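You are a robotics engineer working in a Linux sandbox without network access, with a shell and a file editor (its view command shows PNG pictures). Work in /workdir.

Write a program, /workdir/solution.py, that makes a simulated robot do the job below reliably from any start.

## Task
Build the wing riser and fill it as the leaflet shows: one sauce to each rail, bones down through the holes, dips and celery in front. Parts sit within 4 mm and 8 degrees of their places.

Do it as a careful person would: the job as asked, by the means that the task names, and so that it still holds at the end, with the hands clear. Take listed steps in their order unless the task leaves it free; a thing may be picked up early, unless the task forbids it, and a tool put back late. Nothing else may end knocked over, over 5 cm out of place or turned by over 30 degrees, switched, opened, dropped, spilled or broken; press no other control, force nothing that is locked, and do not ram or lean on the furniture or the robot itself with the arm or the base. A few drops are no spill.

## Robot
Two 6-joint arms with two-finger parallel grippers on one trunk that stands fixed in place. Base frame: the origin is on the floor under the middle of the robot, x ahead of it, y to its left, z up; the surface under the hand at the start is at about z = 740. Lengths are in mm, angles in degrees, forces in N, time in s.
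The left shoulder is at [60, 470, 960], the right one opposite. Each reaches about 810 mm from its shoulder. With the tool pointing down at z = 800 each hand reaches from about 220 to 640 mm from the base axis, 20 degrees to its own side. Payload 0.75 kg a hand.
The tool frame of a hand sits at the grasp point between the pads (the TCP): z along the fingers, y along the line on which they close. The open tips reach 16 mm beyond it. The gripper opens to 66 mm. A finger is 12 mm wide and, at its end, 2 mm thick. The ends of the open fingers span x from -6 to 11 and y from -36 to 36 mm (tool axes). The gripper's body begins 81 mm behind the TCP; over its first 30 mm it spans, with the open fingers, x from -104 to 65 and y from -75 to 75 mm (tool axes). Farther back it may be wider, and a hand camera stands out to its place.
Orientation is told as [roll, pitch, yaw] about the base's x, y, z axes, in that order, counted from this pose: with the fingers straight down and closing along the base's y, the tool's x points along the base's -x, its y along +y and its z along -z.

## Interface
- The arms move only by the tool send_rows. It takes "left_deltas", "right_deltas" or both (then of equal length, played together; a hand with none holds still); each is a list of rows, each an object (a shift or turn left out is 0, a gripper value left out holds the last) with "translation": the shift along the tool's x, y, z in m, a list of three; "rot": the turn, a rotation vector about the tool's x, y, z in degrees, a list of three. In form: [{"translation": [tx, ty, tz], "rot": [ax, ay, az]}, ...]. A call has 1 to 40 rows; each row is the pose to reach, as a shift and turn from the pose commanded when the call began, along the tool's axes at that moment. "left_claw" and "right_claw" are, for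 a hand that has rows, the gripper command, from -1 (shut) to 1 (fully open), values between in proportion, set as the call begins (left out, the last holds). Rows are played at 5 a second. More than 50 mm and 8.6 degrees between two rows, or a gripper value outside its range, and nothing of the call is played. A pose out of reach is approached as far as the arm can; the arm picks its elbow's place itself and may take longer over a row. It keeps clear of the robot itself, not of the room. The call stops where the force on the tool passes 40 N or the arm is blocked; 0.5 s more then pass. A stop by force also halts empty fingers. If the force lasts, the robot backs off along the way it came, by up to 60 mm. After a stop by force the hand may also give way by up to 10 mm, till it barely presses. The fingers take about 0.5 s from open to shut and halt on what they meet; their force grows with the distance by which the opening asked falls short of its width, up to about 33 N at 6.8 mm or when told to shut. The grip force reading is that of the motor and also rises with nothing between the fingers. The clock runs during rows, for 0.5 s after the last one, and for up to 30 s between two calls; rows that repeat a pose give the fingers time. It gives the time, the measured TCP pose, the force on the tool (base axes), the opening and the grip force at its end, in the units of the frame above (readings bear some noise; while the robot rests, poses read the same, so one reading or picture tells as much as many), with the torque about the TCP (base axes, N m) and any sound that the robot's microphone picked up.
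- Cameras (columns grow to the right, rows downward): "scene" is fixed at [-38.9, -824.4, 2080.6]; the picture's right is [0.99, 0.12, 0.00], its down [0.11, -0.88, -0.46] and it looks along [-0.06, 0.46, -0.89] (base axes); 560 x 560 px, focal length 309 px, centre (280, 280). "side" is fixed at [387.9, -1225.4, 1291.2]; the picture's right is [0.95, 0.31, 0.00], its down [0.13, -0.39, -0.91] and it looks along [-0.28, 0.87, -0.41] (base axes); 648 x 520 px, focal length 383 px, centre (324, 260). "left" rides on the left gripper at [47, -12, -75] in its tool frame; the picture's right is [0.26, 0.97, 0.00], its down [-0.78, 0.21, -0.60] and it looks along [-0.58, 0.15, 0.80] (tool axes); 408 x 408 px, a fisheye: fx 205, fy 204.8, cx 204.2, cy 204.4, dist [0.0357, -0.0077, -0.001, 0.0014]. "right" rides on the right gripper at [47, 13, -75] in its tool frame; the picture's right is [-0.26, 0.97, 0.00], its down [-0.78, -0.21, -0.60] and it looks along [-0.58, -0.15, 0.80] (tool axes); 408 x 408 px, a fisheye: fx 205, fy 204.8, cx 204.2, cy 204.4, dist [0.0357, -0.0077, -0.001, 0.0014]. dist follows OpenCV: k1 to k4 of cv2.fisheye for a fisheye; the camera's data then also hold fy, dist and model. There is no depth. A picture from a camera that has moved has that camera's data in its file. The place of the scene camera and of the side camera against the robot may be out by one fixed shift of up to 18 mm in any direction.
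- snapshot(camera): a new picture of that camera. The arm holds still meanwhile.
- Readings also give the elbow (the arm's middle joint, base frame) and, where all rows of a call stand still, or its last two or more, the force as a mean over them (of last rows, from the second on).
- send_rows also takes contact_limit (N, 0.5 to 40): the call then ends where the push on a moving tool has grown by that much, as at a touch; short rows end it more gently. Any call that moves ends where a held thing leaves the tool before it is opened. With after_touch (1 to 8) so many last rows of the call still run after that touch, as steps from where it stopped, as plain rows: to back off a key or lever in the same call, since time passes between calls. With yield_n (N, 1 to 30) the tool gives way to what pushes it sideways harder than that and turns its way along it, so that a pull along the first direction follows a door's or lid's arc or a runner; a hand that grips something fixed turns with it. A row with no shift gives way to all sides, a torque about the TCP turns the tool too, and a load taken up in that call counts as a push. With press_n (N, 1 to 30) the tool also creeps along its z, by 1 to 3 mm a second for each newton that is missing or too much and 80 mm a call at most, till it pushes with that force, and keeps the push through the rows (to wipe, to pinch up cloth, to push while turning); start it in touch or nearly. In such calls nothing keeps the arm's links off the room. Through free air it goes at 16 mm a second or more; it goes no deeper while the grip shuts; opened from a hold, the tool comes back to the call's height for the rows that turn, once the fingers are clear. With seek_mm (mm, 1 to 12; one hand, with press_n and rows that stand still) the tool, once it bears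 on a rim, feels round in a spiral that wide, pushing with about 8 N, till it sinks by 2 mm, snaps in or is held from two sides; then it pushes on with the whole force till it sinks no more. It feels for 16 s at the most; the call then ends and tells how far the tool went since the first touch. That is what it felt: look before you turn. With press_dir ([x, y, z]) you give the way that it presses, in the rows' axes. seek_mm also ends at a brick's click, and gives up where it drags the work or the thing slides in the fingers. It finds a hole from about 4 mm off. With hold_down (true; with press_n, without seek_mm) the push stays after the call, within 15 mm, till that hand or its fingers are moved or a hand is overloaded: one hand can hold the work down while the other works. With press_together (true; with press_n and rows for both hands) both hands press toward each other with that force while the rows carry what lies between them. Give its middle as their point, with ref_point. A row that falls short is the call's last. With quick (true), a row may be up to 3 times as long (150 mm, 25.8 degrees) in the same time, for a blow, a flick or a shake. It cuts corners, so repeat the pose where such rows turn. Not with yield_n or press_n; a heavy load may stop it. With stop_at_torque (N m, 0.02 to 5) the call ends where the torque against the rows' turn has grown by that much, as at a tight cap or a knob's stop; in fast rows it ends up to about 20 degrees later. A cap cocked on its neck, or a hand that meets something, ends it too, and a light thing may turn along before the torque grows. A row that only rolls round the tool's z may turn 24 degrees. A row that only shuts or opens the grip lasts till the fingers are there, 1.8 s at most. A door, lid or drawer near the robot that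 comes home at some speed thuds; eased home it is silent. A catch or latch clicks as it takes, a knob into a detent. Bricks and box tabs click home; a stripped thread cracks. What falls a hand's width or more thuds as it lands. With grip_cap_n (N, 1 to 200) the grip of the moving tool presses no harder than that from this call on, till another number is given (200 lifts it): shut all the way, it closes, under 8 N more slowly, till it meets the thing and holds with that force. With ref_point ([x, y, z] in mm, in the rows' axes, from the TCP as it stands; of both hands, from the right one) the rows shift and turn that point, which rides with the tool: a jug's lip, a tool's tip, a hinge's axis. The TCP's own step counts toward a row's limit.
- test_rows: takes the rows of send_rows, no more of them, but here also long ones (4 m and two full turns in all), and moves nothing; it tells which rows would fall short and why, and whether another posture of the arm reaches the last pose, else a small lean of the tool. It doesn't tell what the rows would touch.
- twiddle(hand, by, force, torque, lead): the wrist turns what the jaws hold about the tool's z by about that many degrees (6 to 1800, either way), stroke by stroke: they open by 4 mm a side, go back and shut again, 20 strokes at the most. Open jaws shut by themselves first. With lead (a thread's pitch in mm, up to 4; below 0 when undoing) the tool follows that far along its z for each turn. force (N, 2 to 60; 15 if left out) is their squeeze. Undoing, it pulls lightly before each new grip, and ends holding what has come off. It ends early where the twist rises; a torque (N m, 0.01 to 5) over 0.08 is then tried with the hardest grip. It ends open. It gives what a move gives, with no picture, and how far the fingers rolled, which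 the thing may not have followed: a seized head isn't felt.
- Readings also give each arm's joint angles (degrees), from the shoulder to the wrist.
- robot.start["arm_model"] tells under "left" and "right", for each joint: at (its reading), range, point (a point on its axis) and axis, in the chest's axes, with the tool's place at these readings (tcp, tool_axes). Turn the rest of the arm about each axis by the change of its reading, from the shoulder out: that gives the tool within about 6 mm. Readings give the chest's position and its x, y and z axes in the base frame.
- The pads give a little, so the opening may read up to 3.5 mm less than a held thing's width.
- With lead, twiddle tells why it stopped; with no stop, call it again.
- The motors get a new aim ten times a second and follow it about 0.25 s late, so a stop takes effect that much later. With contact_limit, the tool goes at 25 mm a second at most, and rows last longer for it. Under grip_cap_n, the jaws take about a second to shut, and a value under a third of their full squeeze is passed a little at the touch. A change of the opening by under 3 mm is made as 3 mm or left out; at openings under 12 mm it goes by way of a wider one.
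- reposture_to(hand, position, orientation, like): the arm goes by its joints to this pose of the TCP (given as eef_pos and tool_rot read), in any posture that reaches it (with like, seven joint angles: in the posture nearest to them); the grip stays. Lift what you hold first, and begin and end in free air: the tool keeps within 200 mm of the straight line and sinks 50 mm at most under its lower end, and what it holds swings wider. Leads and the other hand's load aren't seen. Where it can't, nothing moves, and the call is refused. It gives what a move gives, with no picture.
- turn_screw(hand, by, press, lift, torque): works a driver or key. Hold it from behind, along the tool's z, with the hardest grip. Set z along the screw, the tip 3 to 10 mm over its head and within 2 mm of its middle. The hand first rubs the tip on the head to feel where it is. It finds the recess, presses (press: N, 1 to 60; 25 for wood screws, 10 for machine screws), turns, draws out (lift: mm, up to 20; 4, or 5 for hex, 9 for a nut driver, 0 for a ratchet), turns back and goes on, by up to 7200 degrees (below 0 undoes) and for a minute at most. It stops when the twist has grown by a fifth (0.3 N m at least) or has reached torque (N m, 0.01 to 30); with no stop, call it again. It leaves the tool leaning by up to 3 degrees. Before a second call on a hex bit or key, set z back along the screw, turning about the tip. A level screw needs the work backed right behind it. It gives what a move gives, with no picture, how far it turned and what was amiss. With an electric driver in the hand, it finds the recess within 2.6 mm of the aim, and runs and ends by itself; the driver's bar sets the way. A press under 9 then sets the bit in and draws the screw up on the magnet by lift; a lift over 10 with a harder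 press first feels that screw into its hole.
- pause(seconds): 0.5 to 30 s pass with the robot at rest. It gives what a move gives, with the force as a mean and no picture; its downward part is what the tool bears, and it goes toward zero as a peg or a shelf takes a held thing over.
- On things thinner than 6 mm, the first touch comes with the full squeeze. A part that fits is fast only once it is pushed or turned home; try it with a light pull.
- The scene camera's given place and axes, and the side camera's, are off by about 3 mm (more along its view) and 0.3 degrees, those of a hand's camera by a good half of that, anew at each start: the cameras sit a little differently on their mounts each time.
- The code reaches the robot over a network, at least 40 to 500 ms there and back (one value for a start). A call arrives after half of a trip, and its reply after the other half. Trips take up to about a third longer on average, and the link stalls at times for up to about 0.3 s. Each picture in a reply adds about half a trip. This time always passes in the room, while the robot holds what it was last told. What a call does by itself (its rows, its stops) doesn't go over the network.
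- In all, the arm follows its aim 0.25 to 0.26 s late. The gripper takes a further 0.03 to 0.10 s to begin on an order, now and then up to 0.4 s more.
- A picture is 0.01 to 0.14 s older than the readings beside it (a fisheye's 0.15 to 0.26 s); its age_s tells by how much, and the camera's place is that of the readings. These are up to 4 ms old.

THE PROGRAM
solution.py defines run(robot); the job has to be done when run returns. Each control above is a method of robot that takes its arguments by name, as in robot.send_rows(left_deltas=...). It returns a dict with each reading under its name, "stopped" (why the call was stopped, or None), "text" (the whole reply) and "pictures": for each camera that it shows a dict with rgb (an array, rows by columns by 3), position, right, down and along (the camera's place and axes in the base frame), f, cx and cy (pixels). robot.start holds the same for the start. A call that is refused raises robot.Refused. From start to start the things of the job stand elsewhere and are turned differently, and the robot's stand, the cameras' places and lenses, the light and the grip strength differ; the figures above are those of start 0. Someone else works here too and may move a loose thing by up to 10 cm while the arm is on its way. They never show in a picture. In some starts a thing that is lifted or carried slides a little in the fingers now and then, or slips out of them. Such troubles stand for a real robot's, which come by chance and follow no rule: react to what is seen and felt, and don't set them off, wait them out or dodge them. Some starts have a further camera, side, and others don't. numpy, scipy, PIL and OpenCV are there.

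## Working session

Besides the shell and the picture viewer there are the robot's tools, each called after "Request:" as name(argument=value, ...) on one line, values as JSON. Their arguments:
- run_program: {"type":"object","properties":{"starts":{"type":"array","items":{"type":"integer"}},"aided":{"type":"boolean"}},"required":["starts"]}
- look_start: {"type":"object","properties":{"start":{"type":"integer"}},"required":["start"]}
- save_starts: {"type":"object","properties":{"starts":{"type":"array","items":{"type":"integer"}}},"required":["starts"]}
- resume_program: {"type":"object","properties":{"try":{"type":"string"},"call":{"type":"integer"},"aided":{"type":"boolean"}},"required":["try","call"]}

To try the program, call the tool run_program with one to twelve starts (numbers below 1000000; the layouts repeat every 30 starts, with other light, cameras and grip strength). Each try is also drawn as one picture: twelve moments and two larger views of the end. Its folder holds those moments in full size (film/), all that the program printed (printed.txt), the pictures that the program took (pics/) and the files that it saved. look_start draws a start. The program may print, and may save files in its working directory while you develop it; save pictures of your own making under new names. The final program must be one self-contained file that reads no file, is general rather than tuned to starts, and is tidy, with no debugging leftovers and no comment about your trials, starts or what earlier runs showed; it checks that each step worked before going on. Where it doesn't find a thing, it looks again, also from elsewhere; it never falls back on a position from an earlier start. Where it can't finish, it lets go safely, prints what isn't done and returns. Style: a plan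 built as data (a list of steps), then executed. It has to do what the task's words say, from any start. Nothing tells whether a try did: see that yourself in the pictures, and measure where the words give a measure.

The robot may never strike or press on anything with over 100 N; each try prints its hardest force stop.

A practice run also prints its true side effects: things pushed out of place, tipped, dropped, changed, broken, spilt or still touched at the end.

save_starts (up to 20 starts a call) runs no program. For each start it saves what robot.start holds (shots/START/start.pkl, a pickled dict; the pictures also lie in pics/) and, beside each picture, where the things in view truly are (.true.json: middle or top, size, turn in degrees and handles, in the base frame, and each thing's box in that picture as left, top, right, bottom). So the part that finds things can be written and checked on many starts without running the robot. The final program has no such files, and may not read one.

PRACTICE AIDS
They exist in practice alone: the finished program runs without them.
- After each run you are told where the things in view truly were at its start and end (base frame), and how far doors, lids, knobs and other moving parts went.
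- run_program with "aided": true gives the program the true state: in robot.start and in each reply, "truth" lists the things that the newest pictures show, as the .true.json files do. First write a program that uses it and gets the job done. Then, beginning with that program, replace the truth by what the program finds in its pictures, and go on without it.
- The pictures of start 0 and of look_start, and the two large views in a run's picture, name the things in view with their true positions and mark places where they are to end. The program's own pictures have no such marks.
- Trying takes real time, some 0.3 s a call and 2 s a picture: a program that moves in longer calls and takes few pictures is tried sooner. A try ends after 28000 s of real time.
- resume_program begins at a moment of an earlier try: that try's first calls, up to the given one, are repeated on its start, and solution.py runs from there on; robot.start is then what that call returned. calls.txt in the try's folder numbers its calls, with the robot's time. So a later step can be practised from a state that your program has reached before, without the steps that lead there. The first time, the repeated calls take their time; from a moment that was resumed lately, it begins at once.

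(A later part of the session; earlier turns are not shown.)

```bash
cd /workdir; cat src/e_kinds.py src/f_planner.py
```

```text
# ---------------------------------------------------------------- how each kind of part is handled

Grip = namedtuple("Grip", "pose width opening cost")


def grips(point, closing, width, gap, leans, cost=0.0, touch=(0, 0, 6), lean_cost=0.3):
    """Grips that close along one line and lean about it; `touch` is where the point lies in the tool's frame."""
    for lean, flip in itertools.product(leans, (1, -1)):
        tool = frame(rot(closing * lean) @ -Z, flip * closing, point) @ pose(-np.array(touch))
        yield Grip(tool, width, min(width + 2 * gap, OPEN), cost + lean_cost * (lean / 60) ** 2)


def pan_grips():
    for touch, extra in ((11 * Z, 0), (15 * Z, 1.5)):
        for along in (-30, -15, 0, 15, 30):
            yield from grips((-62.5, along, 8), X, 3, 8, range(-60, 61, 10), cost=extra + (along / 40) ** 2, touch=touch)
        yield from grips((0, -82.5, 8), Y, 3, 8, range(-60, 61, 10), cost=extra + 1, touch=touch)


def side_grips():
    """By its faces, or across its top step if it lies flat."""
    spots = [(x, STEP_TOPS[int((x + 69) // STEP_RUN)] - 20) for x in (-54, -36, -10, 10, 36, 54)]
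    for x, z in spots + [(-50, 25), (50, 30), (50, 55)]:
        yield from grips((x, 0, z), Y, 9, 8, range(-180, 180, 12), cost=((x - 8) / 90) ** 2, lean_cost=0.05)
    for leans in (range(50, 131, 10), range(-130, -49, 10)):
        yield from grips((STEP_RUN, 0, 92), X, STEP_RUN, 5, leans, cost=4, touch=(3.5, 0, 13.5), lean_cost=0)


def rail_grips():
    """By its edges, more lightly if it lies on a flat top, or else with a fingertip in each of two neighbouring holes."""
    for y in range(-75, 76, 15):
        yield from grips((0, y, 5), X, 36, 5, range(-72, 73, 6), cost=(y / 80) ** 2, touch=8 * Z)
    for y in range(-60, 61, 30):
        yield from grips((0, y, 5), X, 36, 5, range(-40, 41, 10), cost=1.5 + (y / 80) ** 2, touch=(3.5, 0, 13.5))
    for y in (-HOLE_PITCH / 2, HOLE_PITCH / 2):
        yield from grips((0, y, RAIL_THICKNESS), Y, 48, 2.5, range(-30, 31, 5), cost=1, touch=(3.5, 0, 11), lean_cost=2)


def board_grips():
    """A fingertip in the middle pocket, the other before the board."""
    yield from grips((FRONT_X - 32.5, 0, 0), X, 19.5, 6, range(-30, 31, 5), touch=(3.5, 0, 12.5), lean_cost=6)


def lollipop_grips():
    """By the meat or by the bone."""
    yield from grips((0, 0, 0), Y, 2 * MEAT_RADIUS, 6, range(30, 131, 6), lean_cost=0)
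    yield from grips((0, 0, -37), Y, 9, 6, range(60, 151, 10), cost=0.2, touch=10 * Z, lean_cost=0)


def cup_grips():
    yield from grips((0, 0, 24), Y, 2 * CUP_RADIUS, 6, range(0, 71, 7), touch=4 * Z, lean_cost=0.6)


def celery_grips():
    for x in (-25, -18, -9, 0, 9, 18, 25):
        yield from grips((x, 0, 7), Y, 18, 5, range(-96, 97, 4), cost=(x / 35) ** 2, touch=12 * Z)


# turns: how many turns about z leave it the same; squeeze: grip force; lift: how far it rises to come free;
# feet: its points that enter its place first; entry: how far over its place it is lined up; play: how closely;
# drop: how far over its place it is let go; tilts: turns from which it settles there by itself.
Kind = namedtuple("Kind", "shape grips turns squeeze lift feet entry play drop tilts", defaults=[0, ()])
KINDS = {
    "pan": Kind(pan_shape, list(pan_grips()), 2, 40, 30, [(x, y, 0) for x, y in rectangle(60, 80)], 10, 1.1),
    "side": Kind(side_shape, list(side_grips()), 1, 40, 25, [(x, 0, 0) for x in (-66, -25, 25, 66)], GROOVE_DEPTH + 4, 0.7),
    "rail": Kind(rail_shape, list(rail_grips()), 2, 40, 25, [(0, y, 0) for y in (-98, -50, 50, 98)], PEG_HEIGHT + 4, 1.2,
                 tilts=[Y * a for a in (-6, -3, 3, 6)]),
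    "lollipop": Kind(lollipop_shape, list(lollipop_grips()), 36, 4.5, 35, [(0, 0, -BONE_END)], BONE_END - MEAT_SEAT + 5, 1.3),
    "cup": Kind(cup_shape, list(cup_grips()), 36, 10, 25, [(x, y, 0) for x, y in rectangle(15, 15)], POCKET_DEPTH + 5, 1.1),
    "celery": Kind(celery_shape, list(celery_grips()), 2, 6, 25, [(x, 0, 0) for x in (-30, 30)], POCKET_DEPTH + 6, 1.3,
                   drop=POCKET_DEPTH, tilts=[X * a for a in (-20, -10, 10, 20)]),
}


def symmetries(kind):
    count = KINDS[kind].turns
    return np.array([pose(turn=Z * 360 * k / count) for k in range(count)])


def lift_of(thing):
    """How far a part has to rise to come free: of the tray, or of the board if it has been put there."""
    kind = KINDS[thing.kind]
    return kind.lift if thing.origin is None else max(kind.lift, kind.entry + 5)


def held_grip(thing):
    return thing.grip._replace(pose=inverse(thing.local), cost=0)


# ---------------------------------------------------------------- reach and clearance

BACK_OFF = 45.0
REST = np.array([0, -5, 95, 0, 70, 0.0])
MEETING_PLACES = np.array([(x, y, z) for x in (380, 440) for y in (0, -70, 70) for z in (930, 1000)], float)


def pressure(value, easy, limit, slack=0.0):
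    """0 up to the easy value, rising to 1 at the limit, infinite beyond it and its slack."""
    share = (value - easy) / (limit - easy)
    return np.where(share <= 1 + slack, np.maximum(share, 0) ** 2, np.inf)


def strain(world, hand, tools, slack=0.0):
    """How hard the arm finds these tool poses."""
    true = solve(hand, inverse(world.stand(hand)) @ tools)
    q = true - world.errors[hand][OFFSET]
    least = np.minimum(q, true)
    return sum(pressure(*bound, slack) for bound in [
        (q[..., 1], 60, 68.5), (least[..., 2], 45, 25), (q[..., 2], 140, 160), (least[..., 4], 28, 10), (q[..., 4], 105, 120),
        (np.abs(q[..., 3]), 120, 165), (np.abs(q[..., 5]), 140, 165)])


class Scene:
    """What a hand has to keep clear of: bodies, the counter, and the leaflet behind them."""

    def __init__(self, bodies, back=np.inf, floor=TABLE):
        self.bodies = [(shape, inverse(where), apply(where, shape.middle)) for shape, where in bodies]
        self.back, self.floor = back, floor

    def clearance(self, points, enough=20.0):
        least = min(enough, points[:, 2].min() - self.floor, (self.back + 0.2 * (points[:, 2] - TABLE) - points[:, 0]).min())
        low, high = points.min(0), points.max(0)
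        for shape, back, middle in self.bodies:
            if np.linalg.norm(middle - np.clip(middle, low, high)) < shape.radius + least:
                local = apply(back, points)
                room = max(least, 0)
                near = local[((local > shape.low - room) & (local < shape.high + room)).all(1)]
                if len(near):
                    least = min(least, shape.distance(near).min())
        return least

    def crowding(self, tools, opening, slack):
        """The cost of having the hand at all of these poses; its body needs more room than its fingers."""
        points = hand_points(opening)
        body = points[:, 2] < -35
        fingers = pressure(self.clearance(np.vstack([apply(tool, points[~body]) for tool in tools]), 5), 5, 0.5, 3 * slack)
        if np.isinf(fingers):
            return np.inf
        return fingers + 2 * pressure(self.clearance(np.vstack([apply(tool, points[body]) for tool in tools]), 14), 14, 4, slack)


def backed(tool, by=BACK_OFF):
    return tool @ pose(-Z * by)


class Site:
    """The ways for a hand to hold a part at one pose, and to rise from there with it.

    Reach is judged for all ways at once, clearance only for those that come into question.
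    A grip that the hand has already is given some slack; one like those that have missed costs more.
    """

    def __init__(self, world, hand, thing, where, rise, scene, tilts=(), held=False):
        self.hand, self.rise, self.slack = hand, rise, 0.2 * held
        self.grips = [held_grip(thing)] if held else KINDS[thing.kind].grips
        leaning = [(turned(turn, tilt, thing.shape.middle), np.linalg.norm(tilt) / np.abs(tilts).max() if np.any(tilt) else 0)
                   for turn in symmetries(thing.kind) for tilt in (0 * Z, *tilts)]
        self.turns, extra = map(np.array, zip(*leaning))
        self.tools = where @ self.turns[:, None] @ np.array([grip.pose for grip in self.grips])
        self.costs = np.maximum.reduce([strain(world, hand, tools, self.slack) for tools in
                                        (self.tools, pose(Z * rise) @ self.tools, backed(self.tools))]) + 2 * extra[:, None]
        self.costs[(self.tools[..., 2, :3] @ BODY_OUTLINE.T).min(-1) + self.tools[..., 2, 3] < scene.floor + 4] = np.inf
        for missed in thing.misses:
            self.costs += 3 * np.exp(-np.square((self.tools - where @ missed)[..., :3, 2:] * [4, 0.04]).sum((-2, -1)))
        self.checked = np.zeros(self.costs.shape, bool)
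        self.scene, self.own = scene, Scene([(thing.shape, np.eye(4))], floor=-np.inf)

    def settle(self, g):
        """Check the most promising way for grip g; tells whether it had been checked already."""
        turn = self.costs[:, g].argmin()
        if self.checked[turn, g]:
            return True
        self.checked[turn, g] = True
        tool, grip = self.tools[turn, g], self.grips[g]
        opening, steps = grip.opening, (0, BACK_OFF / 2, BACK_OFF)
        if not self.slack and self.own.clearance(np.vstack([apply(backed(grip.pose, by), hand_points(opening)) for by in steps]), 5) < 0.5:
            self.costs[:, g] = np.inf
        else:
            self.costs[turn, g] += (self.scene.crowding([backed(tool, by) for by in steps] + [shifted(tool, Z * self.rise)], opening, self.slack)
                                    + pressure(self.scene.clearance(apply(tool, hand_points(grip.width)), 3), 3, 0.5, 4 * self.slack))
        return False

    def cost(self, g):
        while np.isfinite(self.costs[:, g].min()) and not self.settle(g):
            pass
        return self.costs[:, g].min() + self.grips[g].cost

    def turn(self, g):
        """The turn of the part, of those that leave it the same, that suits grip g best."""
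        return self.turns[self.costs[:, g].argmin()]

    def grip(self, g):
        return self.grips[g]._replace(pose=self.turn(g) @ self.grips[g].pose)

    def totals(self):
        return self.costs.min(0) + [grip.cost / 2 for grip in self.grips]


class Hold(Site):
    """The one way in which a hand has a part already."""

    def __init__(self, thing):
        self.hand, self.grips, self.turns = thing.parent, [held_grip(thing)], np.eye(4)[None]
        self.costs, self.checked = np.zeros((1, 1)), np.ones((1, 1), bool)


def choose_grip(*sites):
    """The cost and the index of the best grip that serves all these sites."""
    while True:
        totals = sum(site.totals() for site in sites)
        g = totals.argmin()
        if np.isinf(totals[g]) or all(site.settle(g) for site in sites):
            return totals[g], g


# ---------------------------------------------------------------- passing a part from hand to hand

def meeting(world, thing, tools, scene):
    """The cost and the part's pose at which both hands, given in the part's frame, meet most easily."""
    left, right = tools["left"], tools["right"]
    across, middle = unit(right[:3, 2] - left[:3, 2]), (left[:3, 3] + right[:3, 3]) / 2
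    level = frame(across, [0.3, 0.5, 0.8])[:3, [0, 2, 1]].T * [[1], [1], [-1]]
    turns = [rot(Z * yaw) @ rot(Y * pitch) @ level for yaw in (0, -20, 20) for pitch in range(0, 360, 15)]
    poses = np.array([pose(place - turn @ middle, turn) for place in MEETING_PLACES for turn in turns])
    costs = sum(np.maximum(strain(world, hand, poses @ tool), strain(world, hand, poses @ backed(tool)))
                + 0.2 * (poses @ tool)[:, 2, 2] for hand, tool in tools.items()) + (poses[:, 2, 3] - TABLE) / 1000
    for k in np.argsort(costs)[:12]:
        points = [apply(poses[k] @ t, hand_points(OPEN)) for tool in tools.values() for t in (tool, backed(tool))]
        if np.isfinite(costs[k]) and scene.clearance(np.vstack(points + [apply(poses[k], thing.shape.cloud)]), 25) >= 25:
            return costs[k], poses[k]
    return np.inf, None


def mutual_crowding(first, first_open, second, second_open):
    """The cost of two hands coming to and leaving their grips on the same part."""
    between = inverse(first) @ second
    points = np.vstack([apply(backed(between, by), hand_points(second_open)) for by in (0, 15, 30)]
                       + [apply(pose(Z * by) @ between, hand_points(second_open)) for by in (15, 30)])
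    return float(pressure(hand_shape(round(first_open)).distance(points).min(), 14, 5))


def bodies_meet(between):
    """A quick look at which of these poses of one hand, in the other's frame, bring their bodies too near."""
    points = BODY_OUTLINE @ between[:, :3, :3].transpose(0, 2, 1) + between[:, None, :3, 3]
    return np.any([((points > np.array(low) - 4) & (points < np.array(high) + 4)).all(2).any(1) for low, high in HAND_BOXES], 0)


def choose_handover(world, thing, source, target, scene):
    """The cost, the index of the giver's grip, the taker's grip, and where the part changes hands."""
    turns = symmetries(thing.kind)[::3 if KINDS[thing.kind].turns > 2 else 1]
    giving, taking = (np.array([grip.pose for grip in site.grips]) for site in (source, target))
    taking = turns[:, None] @ taking
    facing = np.einsum("gi,khi->gkh", giving[:, :3, 2], taking[..., :3, 2])
    apart = np.linalg.norm(giving[:, None, None, :3, 3] - taking[..., :3, 3], axis=-1)
    own = [site.totals() + [grip.cost / 2 for grip in site.grips] for site in (source, target)]
    pairs = 0.5 * pressure(facing, -0.7, 0.2) + 2 * pressure(apart, 55, 0)
    hopes = own[0][:, None, None] + own[1] + pairs
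    best = np.inf, 0, None, None
    for batch in np.array_split(np.argsort(hopes.ravel())[:min(np.isfinite(hopes).sum(), 40000)], 200):
        batch = np.array(np.unravel_index(batch, hopes.shape))
        for g, k, h in batch.T[~bodies_meet(np.linalg.inv(giving[batch[0]]) @ taking[batch[1], batch[2]])]:
            if hopes[g, k, h] > best[0] - 0.4:
                return best
            cost = pairs[g, k, h] + source.cost(g)
            cost += target.cost(h) if cost < best[0] else np.inf
            if cost < best[0]:
                cost += mutual_crowding(giving[g], source.grips[g].opening, taking[k, h], target.grips[h].opening)
            if cost < best[0]:
                extra, where = meeting(world, thing, {source.hand: giving[g], target.hand: taking[k, h]}, scene)
                if cost + max(extra, 0) < best[0]:
                    best = cost + max(extra, 0), g, target.grips[h]._replace(pose=taking[k, h]), where
    return best


# ---------------------------------------------------------------- routes

def route_clearance(world, hand, route, scene):
    """By how much a route through these joint readings lacks the clearance that it should have."""
    load, points = world.held(hand), hand_points(world.widths[hand])
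    if load:
        points = np.vstack([points, apply(load.local, load.shape.cloud)])
    line = [route[0]]
    for q in route[1:]:
        line += list(np.linspace(line[-1], q, int(np.abs(q - line[-1]) @ LEVERS / 30) + 2)[1:])
    tools = [world.tool(hand, q) for q in line]

    def room(k):
        return scene.clearance(np.vstack([apply(tools[k], points), apply(world.forearm(hand, line[k]), FOREARM_SHAPE.cloud)]), 20)

    wanted = np.minimum.reduce([np.full(len(line), 20.0)] + [
        room(k) - 2 + 0.12 * np.array([np.linalg.norm(tool[:3, 3] - tools[k][:3, 3]) for tool in tools]) for k in (0, -1)])
    lack = 0.0
    for k in range(1, len(line) - 1):
        lack = max(lack, wanted[k] - room(k))
        if lack > 12:
            break
    return lack


def joint_routes(start, goal):
    up = np.array([0, -1.0, 0, 0, 0, 0])
    yield [start, goal]
    for a, b in [(4, 4), (0, 8), (8, 0), (8, 8), (14, 14), (4, 22), (22, 4), (22, 22), (32, 32)]:
        yield [start, start + a * up, goal + b * up, goal]
    for a in (0, 8, 20):
        yield [start, start + a * up, np.r_[goal[:3], start[3:]] + a * up, goal + a * up, goal]
        yield [start, start + a * up, np.r_[start[:3], goal[3:]] + a * up, goal + a * up, goal]
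        yield [start, start + a * up, *[np.r_[q[0], REST[1:3], q[3:]] for q in (start, goal)], goal + a * up, goal]
    for aside in np.random.default_rng(0).standard_normal((60, 2, 6)) * [12, 10, 12, 8, 8, 8] + [-6, -14, 6, 0, 0, 0]:
        yield [start, *np.clip([start, goal] + aside, COMMAND_LOW + 5, COMMAND_HIGH - 5), goal]


def level_routes(world, hand, start, goal):
    """Routes along which the tool turns about the vertical alone, as far as its two ends do."""
    ends = [backed(world.tool(hand, q), HAND) for q in (start, goal)]
    for rise, inward in itertools.product((15, 40, 70, 110, 150), (0, 70, 140)):
        stations = [ends[0], *[shifted(end, Z * rise) for end in ends], ends[1]]
        stations.insert(2, shifted(blend(stations[1], stations[2], 0.5), -X * inward))
        wrists = [blend(a, b, share) for a, b in zip(stations, stations[1:]) for share in (0.25, 0.5, 0.75, 1)]
        route = np.array([start] + [world.readings_for(hand, backed(wrist, -HAND)) for wrist in wrists])
        if np.all((route > COMMAND_LOW) & (route < COMMAND_HIGH)) and np.abs(np.diff(route, axis=0)).max() < 45:
            yield list(route)


def clear_routes(world, hand, goal, scene):
    """Routes to these joint readings that are clear, and then those that are nearly so."""
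    load, start, nearly = world.held(hand), world.joints[hand], []
    for route in level_routes(world, hand, start, goal) if load and load.kind == "cup" else joint_routes(start, goal):
        lack = route_clearance(world, hand, route, scene)
        if lack <= 0:
            yield route[1:]
        elif lack < 8:
            nearly.append((lack, route[1:]))
    yield from (route for _, route in sorted(nearly, key=lambda entry: entry[0]))
```

```bash
cd /workdir; cat src/g_rig.py src/h_cell.py
```

```text
# ---------------------------------------------------------------- driving the arms

COMMAND_LOW = np.array([-174, -100, 15, -174, 4, -174.0])
COMMAND_HIGH = np.array([174, 69.5, 170, 174, 125, 174.0])
SERVO_SAG = np.array([1.2, 0.5, 0.55, 0.4])
SERVO_FRICTION = np.array([0.22, 0.75, 0.45, 0.2, 0.15, 0.3])
LEVERS = np.array([12, 12, 8, 3.5, 3.5, 1])
ROWS_A_CALL = 23


class Trouble(Exception):
    """A step has not worked out."""


def read_tool(reply, hand):
    turn = Rotation.from_euler("xyz", reply[hand + "_tool_rot"], degrees=True).as_matrix()
    return pose(reply[hand + "_eef_pos"], turn @ FINGERS_DOWN)


def read_camera(data):
    u, _, v = np.linalg.svd(np.c_[data["right"], data["down"], data["along"]])
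    return pose(data["position"], u @ v)


def subdivide(hand, start, goals, pace):
    """Joint angles from the start through the goals, so that the tool goes `pace` mm a row at most."""
    rows = [start]
    for goal in goals:
        for count in itertools.count(1):
            line = np.linspace(rows[-1], goal, count + 1)
            tools = [forward(hand, q)[0] for q in line]
            steps = np.array([twist_of(inverse(a) @ b) for a, b in zip(tools, tools[1:])])
            if (np.linalg.norm(steps[:, :3], axis=1).max() < 7.5 and np.linalg.norm(steps[:, 3:], axis=1).max() < pace
                    and np.abs(line[1] - line[0]).max() < 9):
                break
        rows += list(line[1:])
    return rows[1:]


class Rig:
    """Sends joint paths to the robot, making up for sag and friction, and feeds its readings to the filter."""

    def __init__(self, robot):
        self.robot, self.reply = robot, robot.start
        pictures = robot.start["pictures"]
        self.world = World({hand: inverse(read_tool(self.reply, hand)) @ read_camera(pictures[hand]) for hand in SIDE},
                           {hand: solve(hand, read_tool(self.reply, hand)) for hand in SIDE})
        self.greys = {hand: grey_point(pictures[hand]["rgb"]) for hand in SIDE}
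        self.command, self.way = {}, {hand: np.zeros(6) for hand in SIDE}
        self.bias = {hand: np.zeros((2, 6)) for hand in SIDE}
        for hand in SIDE:
            self.anchor(hand)

    def note(self, reply):
        self.reply = reply
        for hand in SIDE:
            q = solve(hand, read_tool(reply, hand))
            if np.isnan(q).any() or np.abs(q - np.delete(reply[hand + "_joint angles"], 2)).max() > 3:
                q = np.delete(reply[hand + "_joint angles"], 2)
            if np.abs(q - self.world.joints[hand]).max() > 0:
                self.world.moved(hand, q)
            self.world.widths[hand] = reply[hand + "_gripper_width"]

    def lag(self, hand, q, way):
        """How far the joints come to rest from their command after turning this way."""
        learnt = np.where(way > 0, self.bias[hand][1], self.bias[hand][0])
        return World.bending(hand, q) @ SERVO_SAG - way * SERVO_FRICTION + learnt

    def anchor(self, hand):
        """Give the arm a command that is known, and that leaves it where it is."""
        q = self.world.joints[hand]
        self.way[hand] = np.zeros(6)
        self.command[hand] = np.clip(q - self.lag(hand, q, self.way[hand]), COMMAND_LOW, COMMAND_HIGH)
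        tool = forward(hand, self.command[hand])[0]
        turn = Rotation.from_matrix(tool[:3, :3] @ FINGERS_DOWN).as_euler("xyz", degrees=True)
        try:
            self.note(self.robot.reposture_to(hand=hand, position=tool[:3, 3].tolist(), orientation=turn.tolist(),
                                              like=np.insert(self.command[hand], 2, 0).tolist()))
        except self.robot.Refused:
            pass

    def deltas(self, hand, commands):
        back, turn, rows = inverse(forward(hand, self.command[hand])[0]), np.zeros(3), []
        for q in commands:
            twist = twist_of(back @ forward(hand, q)[0])
            turn = min(twist[:3], twist[:3] - 360 * unit(twist[:3]), key=lambda other: np.linalg.norm(other - turn))
            rows.append({"translation": (twist[3:] / 1000).tolist(), "rot": turn.tolist()})
        return {hand + "_deltas": rows}

    def can_follow(self, hand, goals):
        rows = subdivide(hand, self.command[hand], np.clip(goals, COMMAND_LOW, COMMAND_HIGH), 42)
        return "short" not in self.robot.test_rows(**self.deltas(hand, rows[::-(len(rows) // 40 + 1)][::-1]))["text"]

    def send(self, hand, commands, **options):
        for first in range(0, len(commands), ROWS_A_CALL):
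            rows = commands[first:first + ROWS_A_CALL]
            try:
                self.note(self.robot.send_rows(**self.deltas(hand, rows), **options))
            except self.robot.Refused as refusal:
                raise Trouble(f"the {hand} arm refuses: {refusal}")
            self.command[hand] = rows[-1]
            stopped = self.reply["stopped"]
            if stopped or "short" in self.reply["text"]:
                self.anchor(hand)
                if stopped or np.abs(self.world.joints[hand] - rows[-1]) @ LEVERS > 50:
                    raise Trouble(f"the {hand} arm was stopped: {stopped or 'it fell short'}")

    def follow(self, hand, goals, pace=40.0, free=True):
        """Go through these joint readings; moves through free air also teach the lag."""
        start = last = self.world.joints[hand]
        way, lag, commands = self.way[hand], start - self.command[hand], []
        for goal in goals:
            turning = np.abs(goal - last) * LEVERS > 0.25
            new_way = np.where(turning, np.sign(goal - last), way)
            usual = self.lag(hand, goal, new_way)
            onward = (new_way == way) & (np.abs(goal - last) < 1)
            lag = np.where(turning, np.where(onward, (lag + usual) / 2, usual), lag)
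            if np.abs(new_way - way).max() > 0 and np.abs(goal - last) @ LEVERS > 25:
                commands.append(last + (goal - last) * 0.02 - self.lag(hand, last, new_way))
            commands.append(goal - lag)
            way, last = new_way, goal
        self.play(hand, commands, pace)
        self.way[hand] = way
        self.learn(hand, 0.25 * free * (np.abs(last - start) > 0.15))

    def play(self, hand, commands, pace):
        rows = subdivide(hand, self.command[hand], np.clip(commands, COMMAND_LOW, COMMAND_HIGH), pace)
        self.send(hand, rows + rows[-1:])

    def learn(self, hand, gain):
        q, way = self.world.joints[hand], self.way[hand]
        miss = q - self.command[hand] - self.lag(hand, q, way)
        self.bias[hand][(way > 0).astype(int), np.arange(6)] += gain * np.clip(miss, -1, 1)

    def run_in(self, hand, goal, onward):
        """Go back and come to these joint readings, with each joint turning the way that it will go on from there."""
        way = self.way[hand] = np.where(np.abs(onward) * LEVERS > 1, np.sign(onward), np.where(self.way[hand] < 0, -1, 1))
        back = goal - onward - 0.25 * way
        self.play(hand, [back - self.lag(hand, back, -way)] * 2 + [q - self.lag(hand, q, way) for q in (back, goal)], 8)
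        self.learn(hand, 0.7)

    def run_on(self, hand, goals):
        """Go on from a run-in, with the friction as it is."""
        self.play(hand, [q - self.lag(hand, q, self.way[hand]) for q in goals], 4)

    def set_fingers(self, hand, opening, squeeze=200):
        claw = float(np.clip(2 * opening / OPEN - 1, -1, 1))
        self.send(hand, [self.command[hand]] * 2, **{hand + "_claw": claw}, grip_cap_n=squeeze)
        for _ in range(4):
            before = self.world.widths[hand]
            if abs(before - opening) < 1.5 and opening > 0:
                break
            self.send(hand, [self.command[hand]] * 2)
            if abs(self.world.widths[hand] - before) < 0.4:
                break

    def picture(self, hand):
        data = self.robot.snapshot(camera=hand)["pictures"][hand]
        return Picture(data, self.greys[hand], self.world.mount(hand), self.world.widths[hand])


# ---------------------------------------------------------------- moving and looking

SHOVED = (1, 1, 4, 6, 6, 1)


class Cell(Rig):
    """Moves the hands clear of everything, and looks at things."""

    def __init__(self, robot):
        super().__init__(robot)
        self.back, self.floor, self.fixtures = 660.0, TABLE, []

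    def scene(self, hand, without=()):
        return Scene(self.world.bodies(hand, [self.world.held(hand), *without]) + self.fixtures, self.back, self.floor)

    def things_scene(self, without=()):
        return Scene([(t.shape, self.world.where(t)) for t in self.world.things if t not in without] + self.fixtures, self.back)

    def readings_for(self, hand, tool):
        q = self.world.readings_for(hand, tool)
        if np.isnan(q).any():
            raise Trouble(f"the {hand} hand can't reach {np.round(tool[:3, 3])}")
        return q

    def try_travel(self, hand, goal):
        """Go to a tool pose or to joint readings, if there is a clear route that the robot can take."""
        goal = self.readings_for(hand, goal) if goal.ndim == 2 else goal
        for route in itertools.islice(clear_routes(self.world, hand, goal, self.scene(hand)), 12):
            if self.can_follow(hand, route):
                self.follow(hand, route, pace=28 if self.world.held(hand) else 42)
                return True
        return False

    def travel(self, hand, goal):
        """Go there; an empty hand that is in the way makes room."""
        other = OTHER[hand]
        if not (self.try_travel(hand, goal)
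                or not self.world.held(other) and self.try_travel(other, REST) and self.try_travel(hand, goal)):
            raise Trouble(f"no clear way for the {hand} hand")

    def rest(self, hand):
        if np.abs(self.world.joints[hand] - REST).max() > 6:
            self.travel(hand, REST)

    def come_clear(self, hand):
        """Leave whatever the hand is near: upward with its load, or else backward with wider fingers."""
        world, tool, load = self.world, self.world.tool(hand), self.world.held(hand)
        points = apply(world.where(load), load.shape.cloud) if load else apply(tool, hand_points(world.widths[hand]))
        if self.scene(hand).clearance(points, 15) < 15:
            if not load:
                self.set_fingers(hand, min(world.widths[hand] + 10, OPEN))
            self.withdraw(hand, shifted(tool, Z * (KINDS[load.kind].entry + 10)) if load else backed(tool))

    def withdraw(self, hand, tool):
        """Go straight to a pose away from the work; where that is out of reach, raise the arm by its shoulder."""
        world = self.world
        if np.isfinite(world.readings_for(hand, tool)).all():
            self.glide(hand, tool, free=False)
        else:
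            distance = np.linalg.norm((tool - world.tool(hand))[:3, 3])
            self.follow(hand, [world.joints[hand] - [0, distance / 10, 0, 0, 0, 0]], pace=12, free=False)

    def glide(self, hand, *tools, pace=16.0, free=True):
        """Go in straight lines through these tool poses."""
        line = [self.world.tool(hand)]
        for tool in tools:
            start, count = line[-1], int(np.linalg.norm(tool[:3, 3] - line[-1][:3, 3]) / 16) + 1
            line += [blend(start, tool, (k + 1) / count) for k in range(count)]
        self.follow(hand, [self.readings_for(hand, tool) for tool in line[1:]], pace, free)

    def settle(self, hand, tool, within, tries=4, up_and_down=2.0):
        """Correct the hand till it is near enough to the pose."""
        for _ in range(tries):
            now = self.world.tool(hand)
            off = now[:3, 3] - tool[:3, 3]
            if np.hypot(*off[:2]) < within and abs(off[2]) < up_and_down and np.abs(twist_of(inverse(tool) @ now)[:3]).max() < 0.4 + within / 2:
                return
            self.glide(hand, tool, pace=24)

    def look(self, hand, *wanted, picture=None):
        """Match what is near the camera to a picture; gives those of the wanted things that fit."""
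        world, picture = self.world, picture or self.picture(hand)
        back = inverse(world.camera(hand))
        ranges = {thing: apply(back @ world.where(thing), thing.shape.middle) for thing in world.things}
        near = [thing for thing, at in ranges.items() if thing not in wanted and at[2] > 0
                and np.linalg.norm(at) < 200 + 1.5 * thing.shape.radius]
        near.sort(key=lambda thing: np.linalg.norm(ranges[thing]) / thing.shape.radius)
        seen = []
        for thing in near[:1] + list(wanted) + near[1:6]:
            fit, good = world.observe(hand, picture, thing)
            if good or (thing in wanted or fit.misfit > MISFIT) and self.catch_up(hand, picture, thing):
                seen.append(thing)
        return [thing for thing in wanted if thing in seen]

    def catch_up(self, hand, picture, thing):
        """Follow a thing that has been shoved a little, by itself or with the board; tells whether that fits the picture."""
        world = self.world
        if thing.parent in SIDE:
            return False
        fit = world.compare(hand, picture, thing, level_spread(world.where(thing), SHOVED))[0]
        if fit.seen < 25 or fit.edges < 0.7 or fit.inside < 0.7 or fit.misfit > MISFIT:
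            return False
        moved = thing.parent if thing.step else thing
        world.loosen(moved, level_spread(world.where(moved), SHOVED))
        return world.observe(hand, picture, thing)[1]

    def viewpoints(self, hand, points, distance, liking):
        """Tool poses from which the hand's camera sees the points, the best first; `liking` rates lines of sight."""
        world, target, to_tool = self.world, np.mean(points, 0), inverse(self.world.mount(hand))
        aim = inverse(frame(apply(to_tool, [12, 0, 120]), Y)) @ to_tool
        ways = np.array([-(heading(azimuth) * np.sin(slope * RAD) + Z * np.cos(slope * RAD))
                         for azimuth in range(0, 360, 20) for slope in (12, 28, 42, 55, 66)])
        eyes = np.array([frame(way, np.cross(Z, way), target - far * distance * way) for way in ways for far in (1, 1.3)])
        bodies = world.bodies(hand)
        shaded = np.array([hidden(points, eye[:3, 3], bodies).mean() for eye in eyes])
        poses = eyes[:, None] @ np.array([pose(turn=Z * roll) @ aim for roll in range(0, 360, 30)])
        costs = strain(world, hand, poses) + np.nan_to_num(np.abs(solve(hand, poses) - world.joints[hand]).max(-1)) / 150
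        costs += (4 * shaded - liking(eyes[:, :3, 2]) + np.arange(len(eyes)) % 2 * 0.7)[:, None]
        scene, outline = self.scene(hand), hand_points(world.widths[hand])
        for k in np.argsort(costs.ravel())[:300]:
            tool = poses.reshape(-1, 4, 4)[k]
            if np.isfinite(costs.flat[k]) and scene.clearance(apply(tool, outline), 40) >= 40:
                yield tool

    def go_and_see(self, hand, points, distance, liking):
        """Bring the hand's camera to where it sees the points; tells whether there is such a place."""
        if self.world.widths[hand] < OPEN - 8:
            self.set_fingers(hand, OPEN)
        tools = itertools.islice(self.viewpoints(hand, np.atleast_2d(points), distance, liking), 6)
        return any(self.try_travel(hand, tool) for tool in tools)
```

```bash
cd /workdir; cat src/i_worker.py
```

```text
# ---------------------------------------------------------------- taking and putting down

# How far a part may move unseen: in the fingers (about and along the tool's axes), then when pushed or let go.
GRIPPED = (0.7, 2.5, 0.7, 1.5, 0.4, 1.5)
CARRIED = (0.2, 1.0, 0.2, 0.5, 0.1, 0.5)
SLID = (2, 8, 2, 5, 0.5, 5)
NUDGED = (0.02, 0.02, 0.25, 0.8, 0.8, 0.02)
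LET_GO = (1.5, 1.5, 1.0, 1.0, 1.0, 1.0)

# Where a part is to go: a function that gives its pose, and the things that carry it there.
Place = namedtuple("Place", "seat carriers")


class Lost(Trouble):
    """A part is not where it was thought to be."""

    def __init__(self, thing):
        super().__init__(f"the {thing} is not where it was")
        self.thing = thing


def in_tool_axes(local, sigmas):
    change = adjoint(inverse(local))
    return change @ spread_of(*sigmas) @ change.T


def miss(thing, where, seat):
    """How far a part is from its seat: sideways, upward, and in degrees."""
    off = where[:3, 3] - seat[:3, 3]
    if KINDS[thing.kind].turns > 2:
        return np.hypot(*off[:2]), off[2], angle(where[:3, 2], seat[:3, 2])
    turns = [np.linalg.norm(rotvec((inverse(seat @ turn) @ where)[:3, :3])) for turn in symmetries(thing.kind)]
    return np.hypot(*off[:2]), off[2], min(turns)


class Worker(Cell):
    """Takes parts, passes them from hand to hand and puts them down, looking as it goes."""

    def close_on(self, hand, thing, grip, squeeze):
        """Shut the fingers on a thing that lies somewhere or that the other hand holds."""
        def tool(by):
            return backed(self.world.where(thing) @ grip.pose, by)

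        self.set_fingers(hand, grip.opening)
        self.travel(hand, tool(BACK_OFF))
        if not self.look(hand, thing):
            raise Lost(thing)
        self.settle(hand, tool(BACK_OFF), 3.5, up_and_down=5)
        self.glide(hand, tool(20))
        self.look(hand, thing)
        self.settle(hand, tool(20), (grip.opening - grip.width) / 3.5, up_and_down=4)
        self.glide(hand, tool(0))
        self.look(hand, thing)
        self.settle(hand, tool(0), 1.6, tries=3, up_and_down=1.8)
        self.set_fingers(hand, 0, squeeze)
        if not max(grip.width - 6, 0.8) < self.world.widths[hand] < grip.width + 4.5:
            thing.misses.append(grip.pose)
            self.world.loosen(thing, spread_of(*LET_GO))
            self.let_go(hand, grip)
            raise Trouble(f"the fingers miss the {thing}")

    def take(self, hand, thing, grip):
        world = self.world
        self.close_on(hand, thing, grip, KINDS[thing.kind].squeeze)
        if thing.origin is None:
            thing.origin = world.where(thing)
        local = inverse(world.tool(hand)) @ world.where(thing)
        pads = local @ grip.pose
        local = shifted(turned(local, np.cross(pads[:3, 1], Y) / RAD, pads[:3, 3]), -Y * pads[1, 3])
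        world.put(thing, hand, local, in_tool_axes(local, GRIPPED))
        thing.grip = grip

    def let_go(self, hand, grip):
        self.set_fingers(hand, grip.opening)
        self.withdraw(hand, backed(self.world.tool(hand)))

    def check_hold(self, hand, *beside, watcher=None):
        """See how the part sits in the fingers, where it may have slid or swung; gives what was seen."""
        world, thing = self.world, self.world.held(hand)
        if not world.grasps(hand):
            raise Lost(thing)
        pictures = {eye: self.picture(eye) for eye in (hand, watcher) if eye}

        def rate(local, sigmas, handicap):
            thing.local = local
            fits = [world.compare(eye, picture, thing, in_tool_axes(local, sigmas))[0] for eye, picture in pictures.items()]
            return sum(fit.seen * (fit.edges - 0.3 - handicap) * fit.inside for fit in fits), local, sigmas, max(fit.edges for fit in fits)

        before = thing.local
        options = [rate(before, CARRIED, 0), rate(before, SLID, 0.07)]
        if max(option[3] for option in options) < 0.6:
            swung = [rate(turned(before, Y * swing, 8 * Z), SLID, 0.2) for swing in range(-112, 113, 16)]
            options += [option for option in swung if option[3] > 0.65]
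        _, thing.local, sigmas, _ = max(options, key=lambda option: option[0])
        world.loosen(thing, in_tool_axes(thing.local, sigmas))
        return [other for eye, picture in pictures.items() for other in self.look(eye, *beside, thing, picture=picture)]

    def pick_up(self, hand, thing, grip):
        lift = lift_of(thing)
        self.rest(OTHER[hand])
        self.take(hand, thing, grip)
        self.withdraw(hand, shifted(self.world.tool(hand), Z * lift))
        self.check_hold(hand)

    def hand_over(self, giver, thing, grip, meeting_pose):
        given = thing.grip
        self.travel(giver, meeting_pose @ inverse(thing.local))
        self.check_hold(giver)
        self.take(OTHER[giver], thing, grip)
        self.let_go(giver, given)
        self.check_hold(OTHER[giver], watcher=giver)
        self.rest(giver)

    def draw_nearer(self, board, distance):
        """Slide the board toward the robot by its front edge."""
        world, where = self.world, self.world.where(board)
        pull = -where[:3, 0] * distance
        cost, hand, grip = min(((grip.cost + strain(world, hand, np.array([tool, backed(tool), shifted(tool, pull)])).max(), hand, grip)
                                for grip in board_grips() for tool in [where @ grip.pose] for hand in SIDE), key=lambda way: way[0])
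        around = Scene([(t.shape, world.where(t)) for t in world.things if board not in (t, t.parent)], floor=-np.inf)
        if np.isinf(cost) or pull[0] > -0.8 * distance or around.clearance(apply(shifted(where, pull), board.shape.cloud), 4) < 4:
            raise Trouble("the board can't be drawn nearer")
        self.rest(OTHER[hand])
        self.close_on(hand, board, grip, 40)
        board.origin, before = where, world.tool(hand)
        self.glide(hand, shifted(before, pull), pace=4, free=False)
        board.local = shifted(board.local, (world.tool(hand) - before)[:3, 3] * [1, 1, 0])
        world.loosen(board, spread_of(0.02, 0.02, 2, 3, 3, 0.1))
        self.glide(hand, world.tool(hand), free=False)
        self.let_go(hand, grip)
        if not self.look(hand, board):
            raise Lost(board)

    def insert(self, hand, thing, place, turn, watcher):
        """Line the held part up over its seat and lower it, stage by stage; tells whether it is seen to be in."""
        world, kind = self.world, KINDS[thing.kind]

        def readings(height):
            return self.readings_for(hand, shifted(place.seat() @ turn, Z * height) @ inverse(thing.local))

        def stray():
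            """How far the part's feet are off sideways, how high the highest is, how far it leans, and what is seen."""
            seen = self.check_hold(hand, *place.carriers, watcher=watcher)
            where, seat = world.where(thing), place.seat() @ turn
            off = apply(where, kind.feet) - apply(seat, kind.feet)
            return np.hypot(off[:, 0], off[:, 1]).max(), off[:, 2].max(), angle(where[:3, 2], seat[:3, 2]), seen

        seen = stray()[3]
        if place.carriers and not set(place.carriers) & set(seen):
            raise Lost(place.carriers[0])
        for k in range(8):
            self.run_in(hand, readings(kind.entry + 3 * (k == 0)), readings(kind.entry) - readings(kind.entry + 10))
            sideways, height, tilt, seen = stray()
            if thing in seen and sideways < kind.play * (1 + k / 12) and height < kind.entry + 6 and tilt < 2:
                break
        if thing not in seen or sideways > 3.5:
            raise Trouble(f"the {thing} can't be lined up")
        above = world.tool(hand)
        for aim in [*np.arange(kind.entry - 10, kind.drop + 3, -13), kind.drop - 2.5]:
            self.run_on(hand, [readings(aim)])
            world.moved(hand, world.joints[hand], shaken=aim < kind.drop)
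            world.loosen(self.board, spread_of(*NUDGED))
            sideways, height, tilt, _ = stray()
            depth = max(kind.entry - 15 - aim, 0)
            if sideways > 3.5 + depth / 10 or height > aim + 5.5 or tilt > 5 + depth / 7:
                self.withdraw(hand, shifted(above, Z * 10))
                return False
        return True

    def put_down(self, hand, thing, place, turn):
        """Bring the held part over its seat, with the other hand's camera looking on, and let go once it is in."""
        world, kind, seat = self.world, KINDS[thing.kind], place.seat()
        self.travel(hand, shifted(seat @ turn, Z * (kind.entry + 14)) @ inverse(thing.local))
        own, low = unit(seat[:3, 3] - world.camera(hand)[:3, 3]), 3 * (kind.turns > 2)
        sights = (apply(seat, kind.feet)[:, None] + AROUND + Z * (kind.entry - 2)).reshape(-1, 3)
        watching = self.go_and_see(OTHER[hand], sights, 190, lambda ways: -3 * (ways @ own) ** 2 - low * ways[:, 2] ** 2)
        watcher = OTHER[hand] if watching else None
        if not any(self.insert(hand, thing, place, turn, watcher) for _ in range(4)):
            raise Trouble(f"the {thing} doesn't go into its place")
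        self.set_fingers(hand, thing.grip.opening)
        if kind.drop:
            world.put(thing, None, place.seat() @ min(symmetries(thing.kind), key=lambda other: np.abs(other - turn)[:3, :3].sum()),
                      spread_of(4, 2, 2, 1.5, 1.5, 1))
        world.attach(thing, self.board if place.carriers else None)
        world.loosen(thing, spread_of(*LET_GO))
        self.withdraw(hand, backed(world.tool(hand)))
        seen = [other for eye in (hand, watcher) if eye for other in self.look(eye, *place.carriers, thing)]
        self.rest(OTHER[hand])
        if thing not in seen:
            raise Lost(thing)
```

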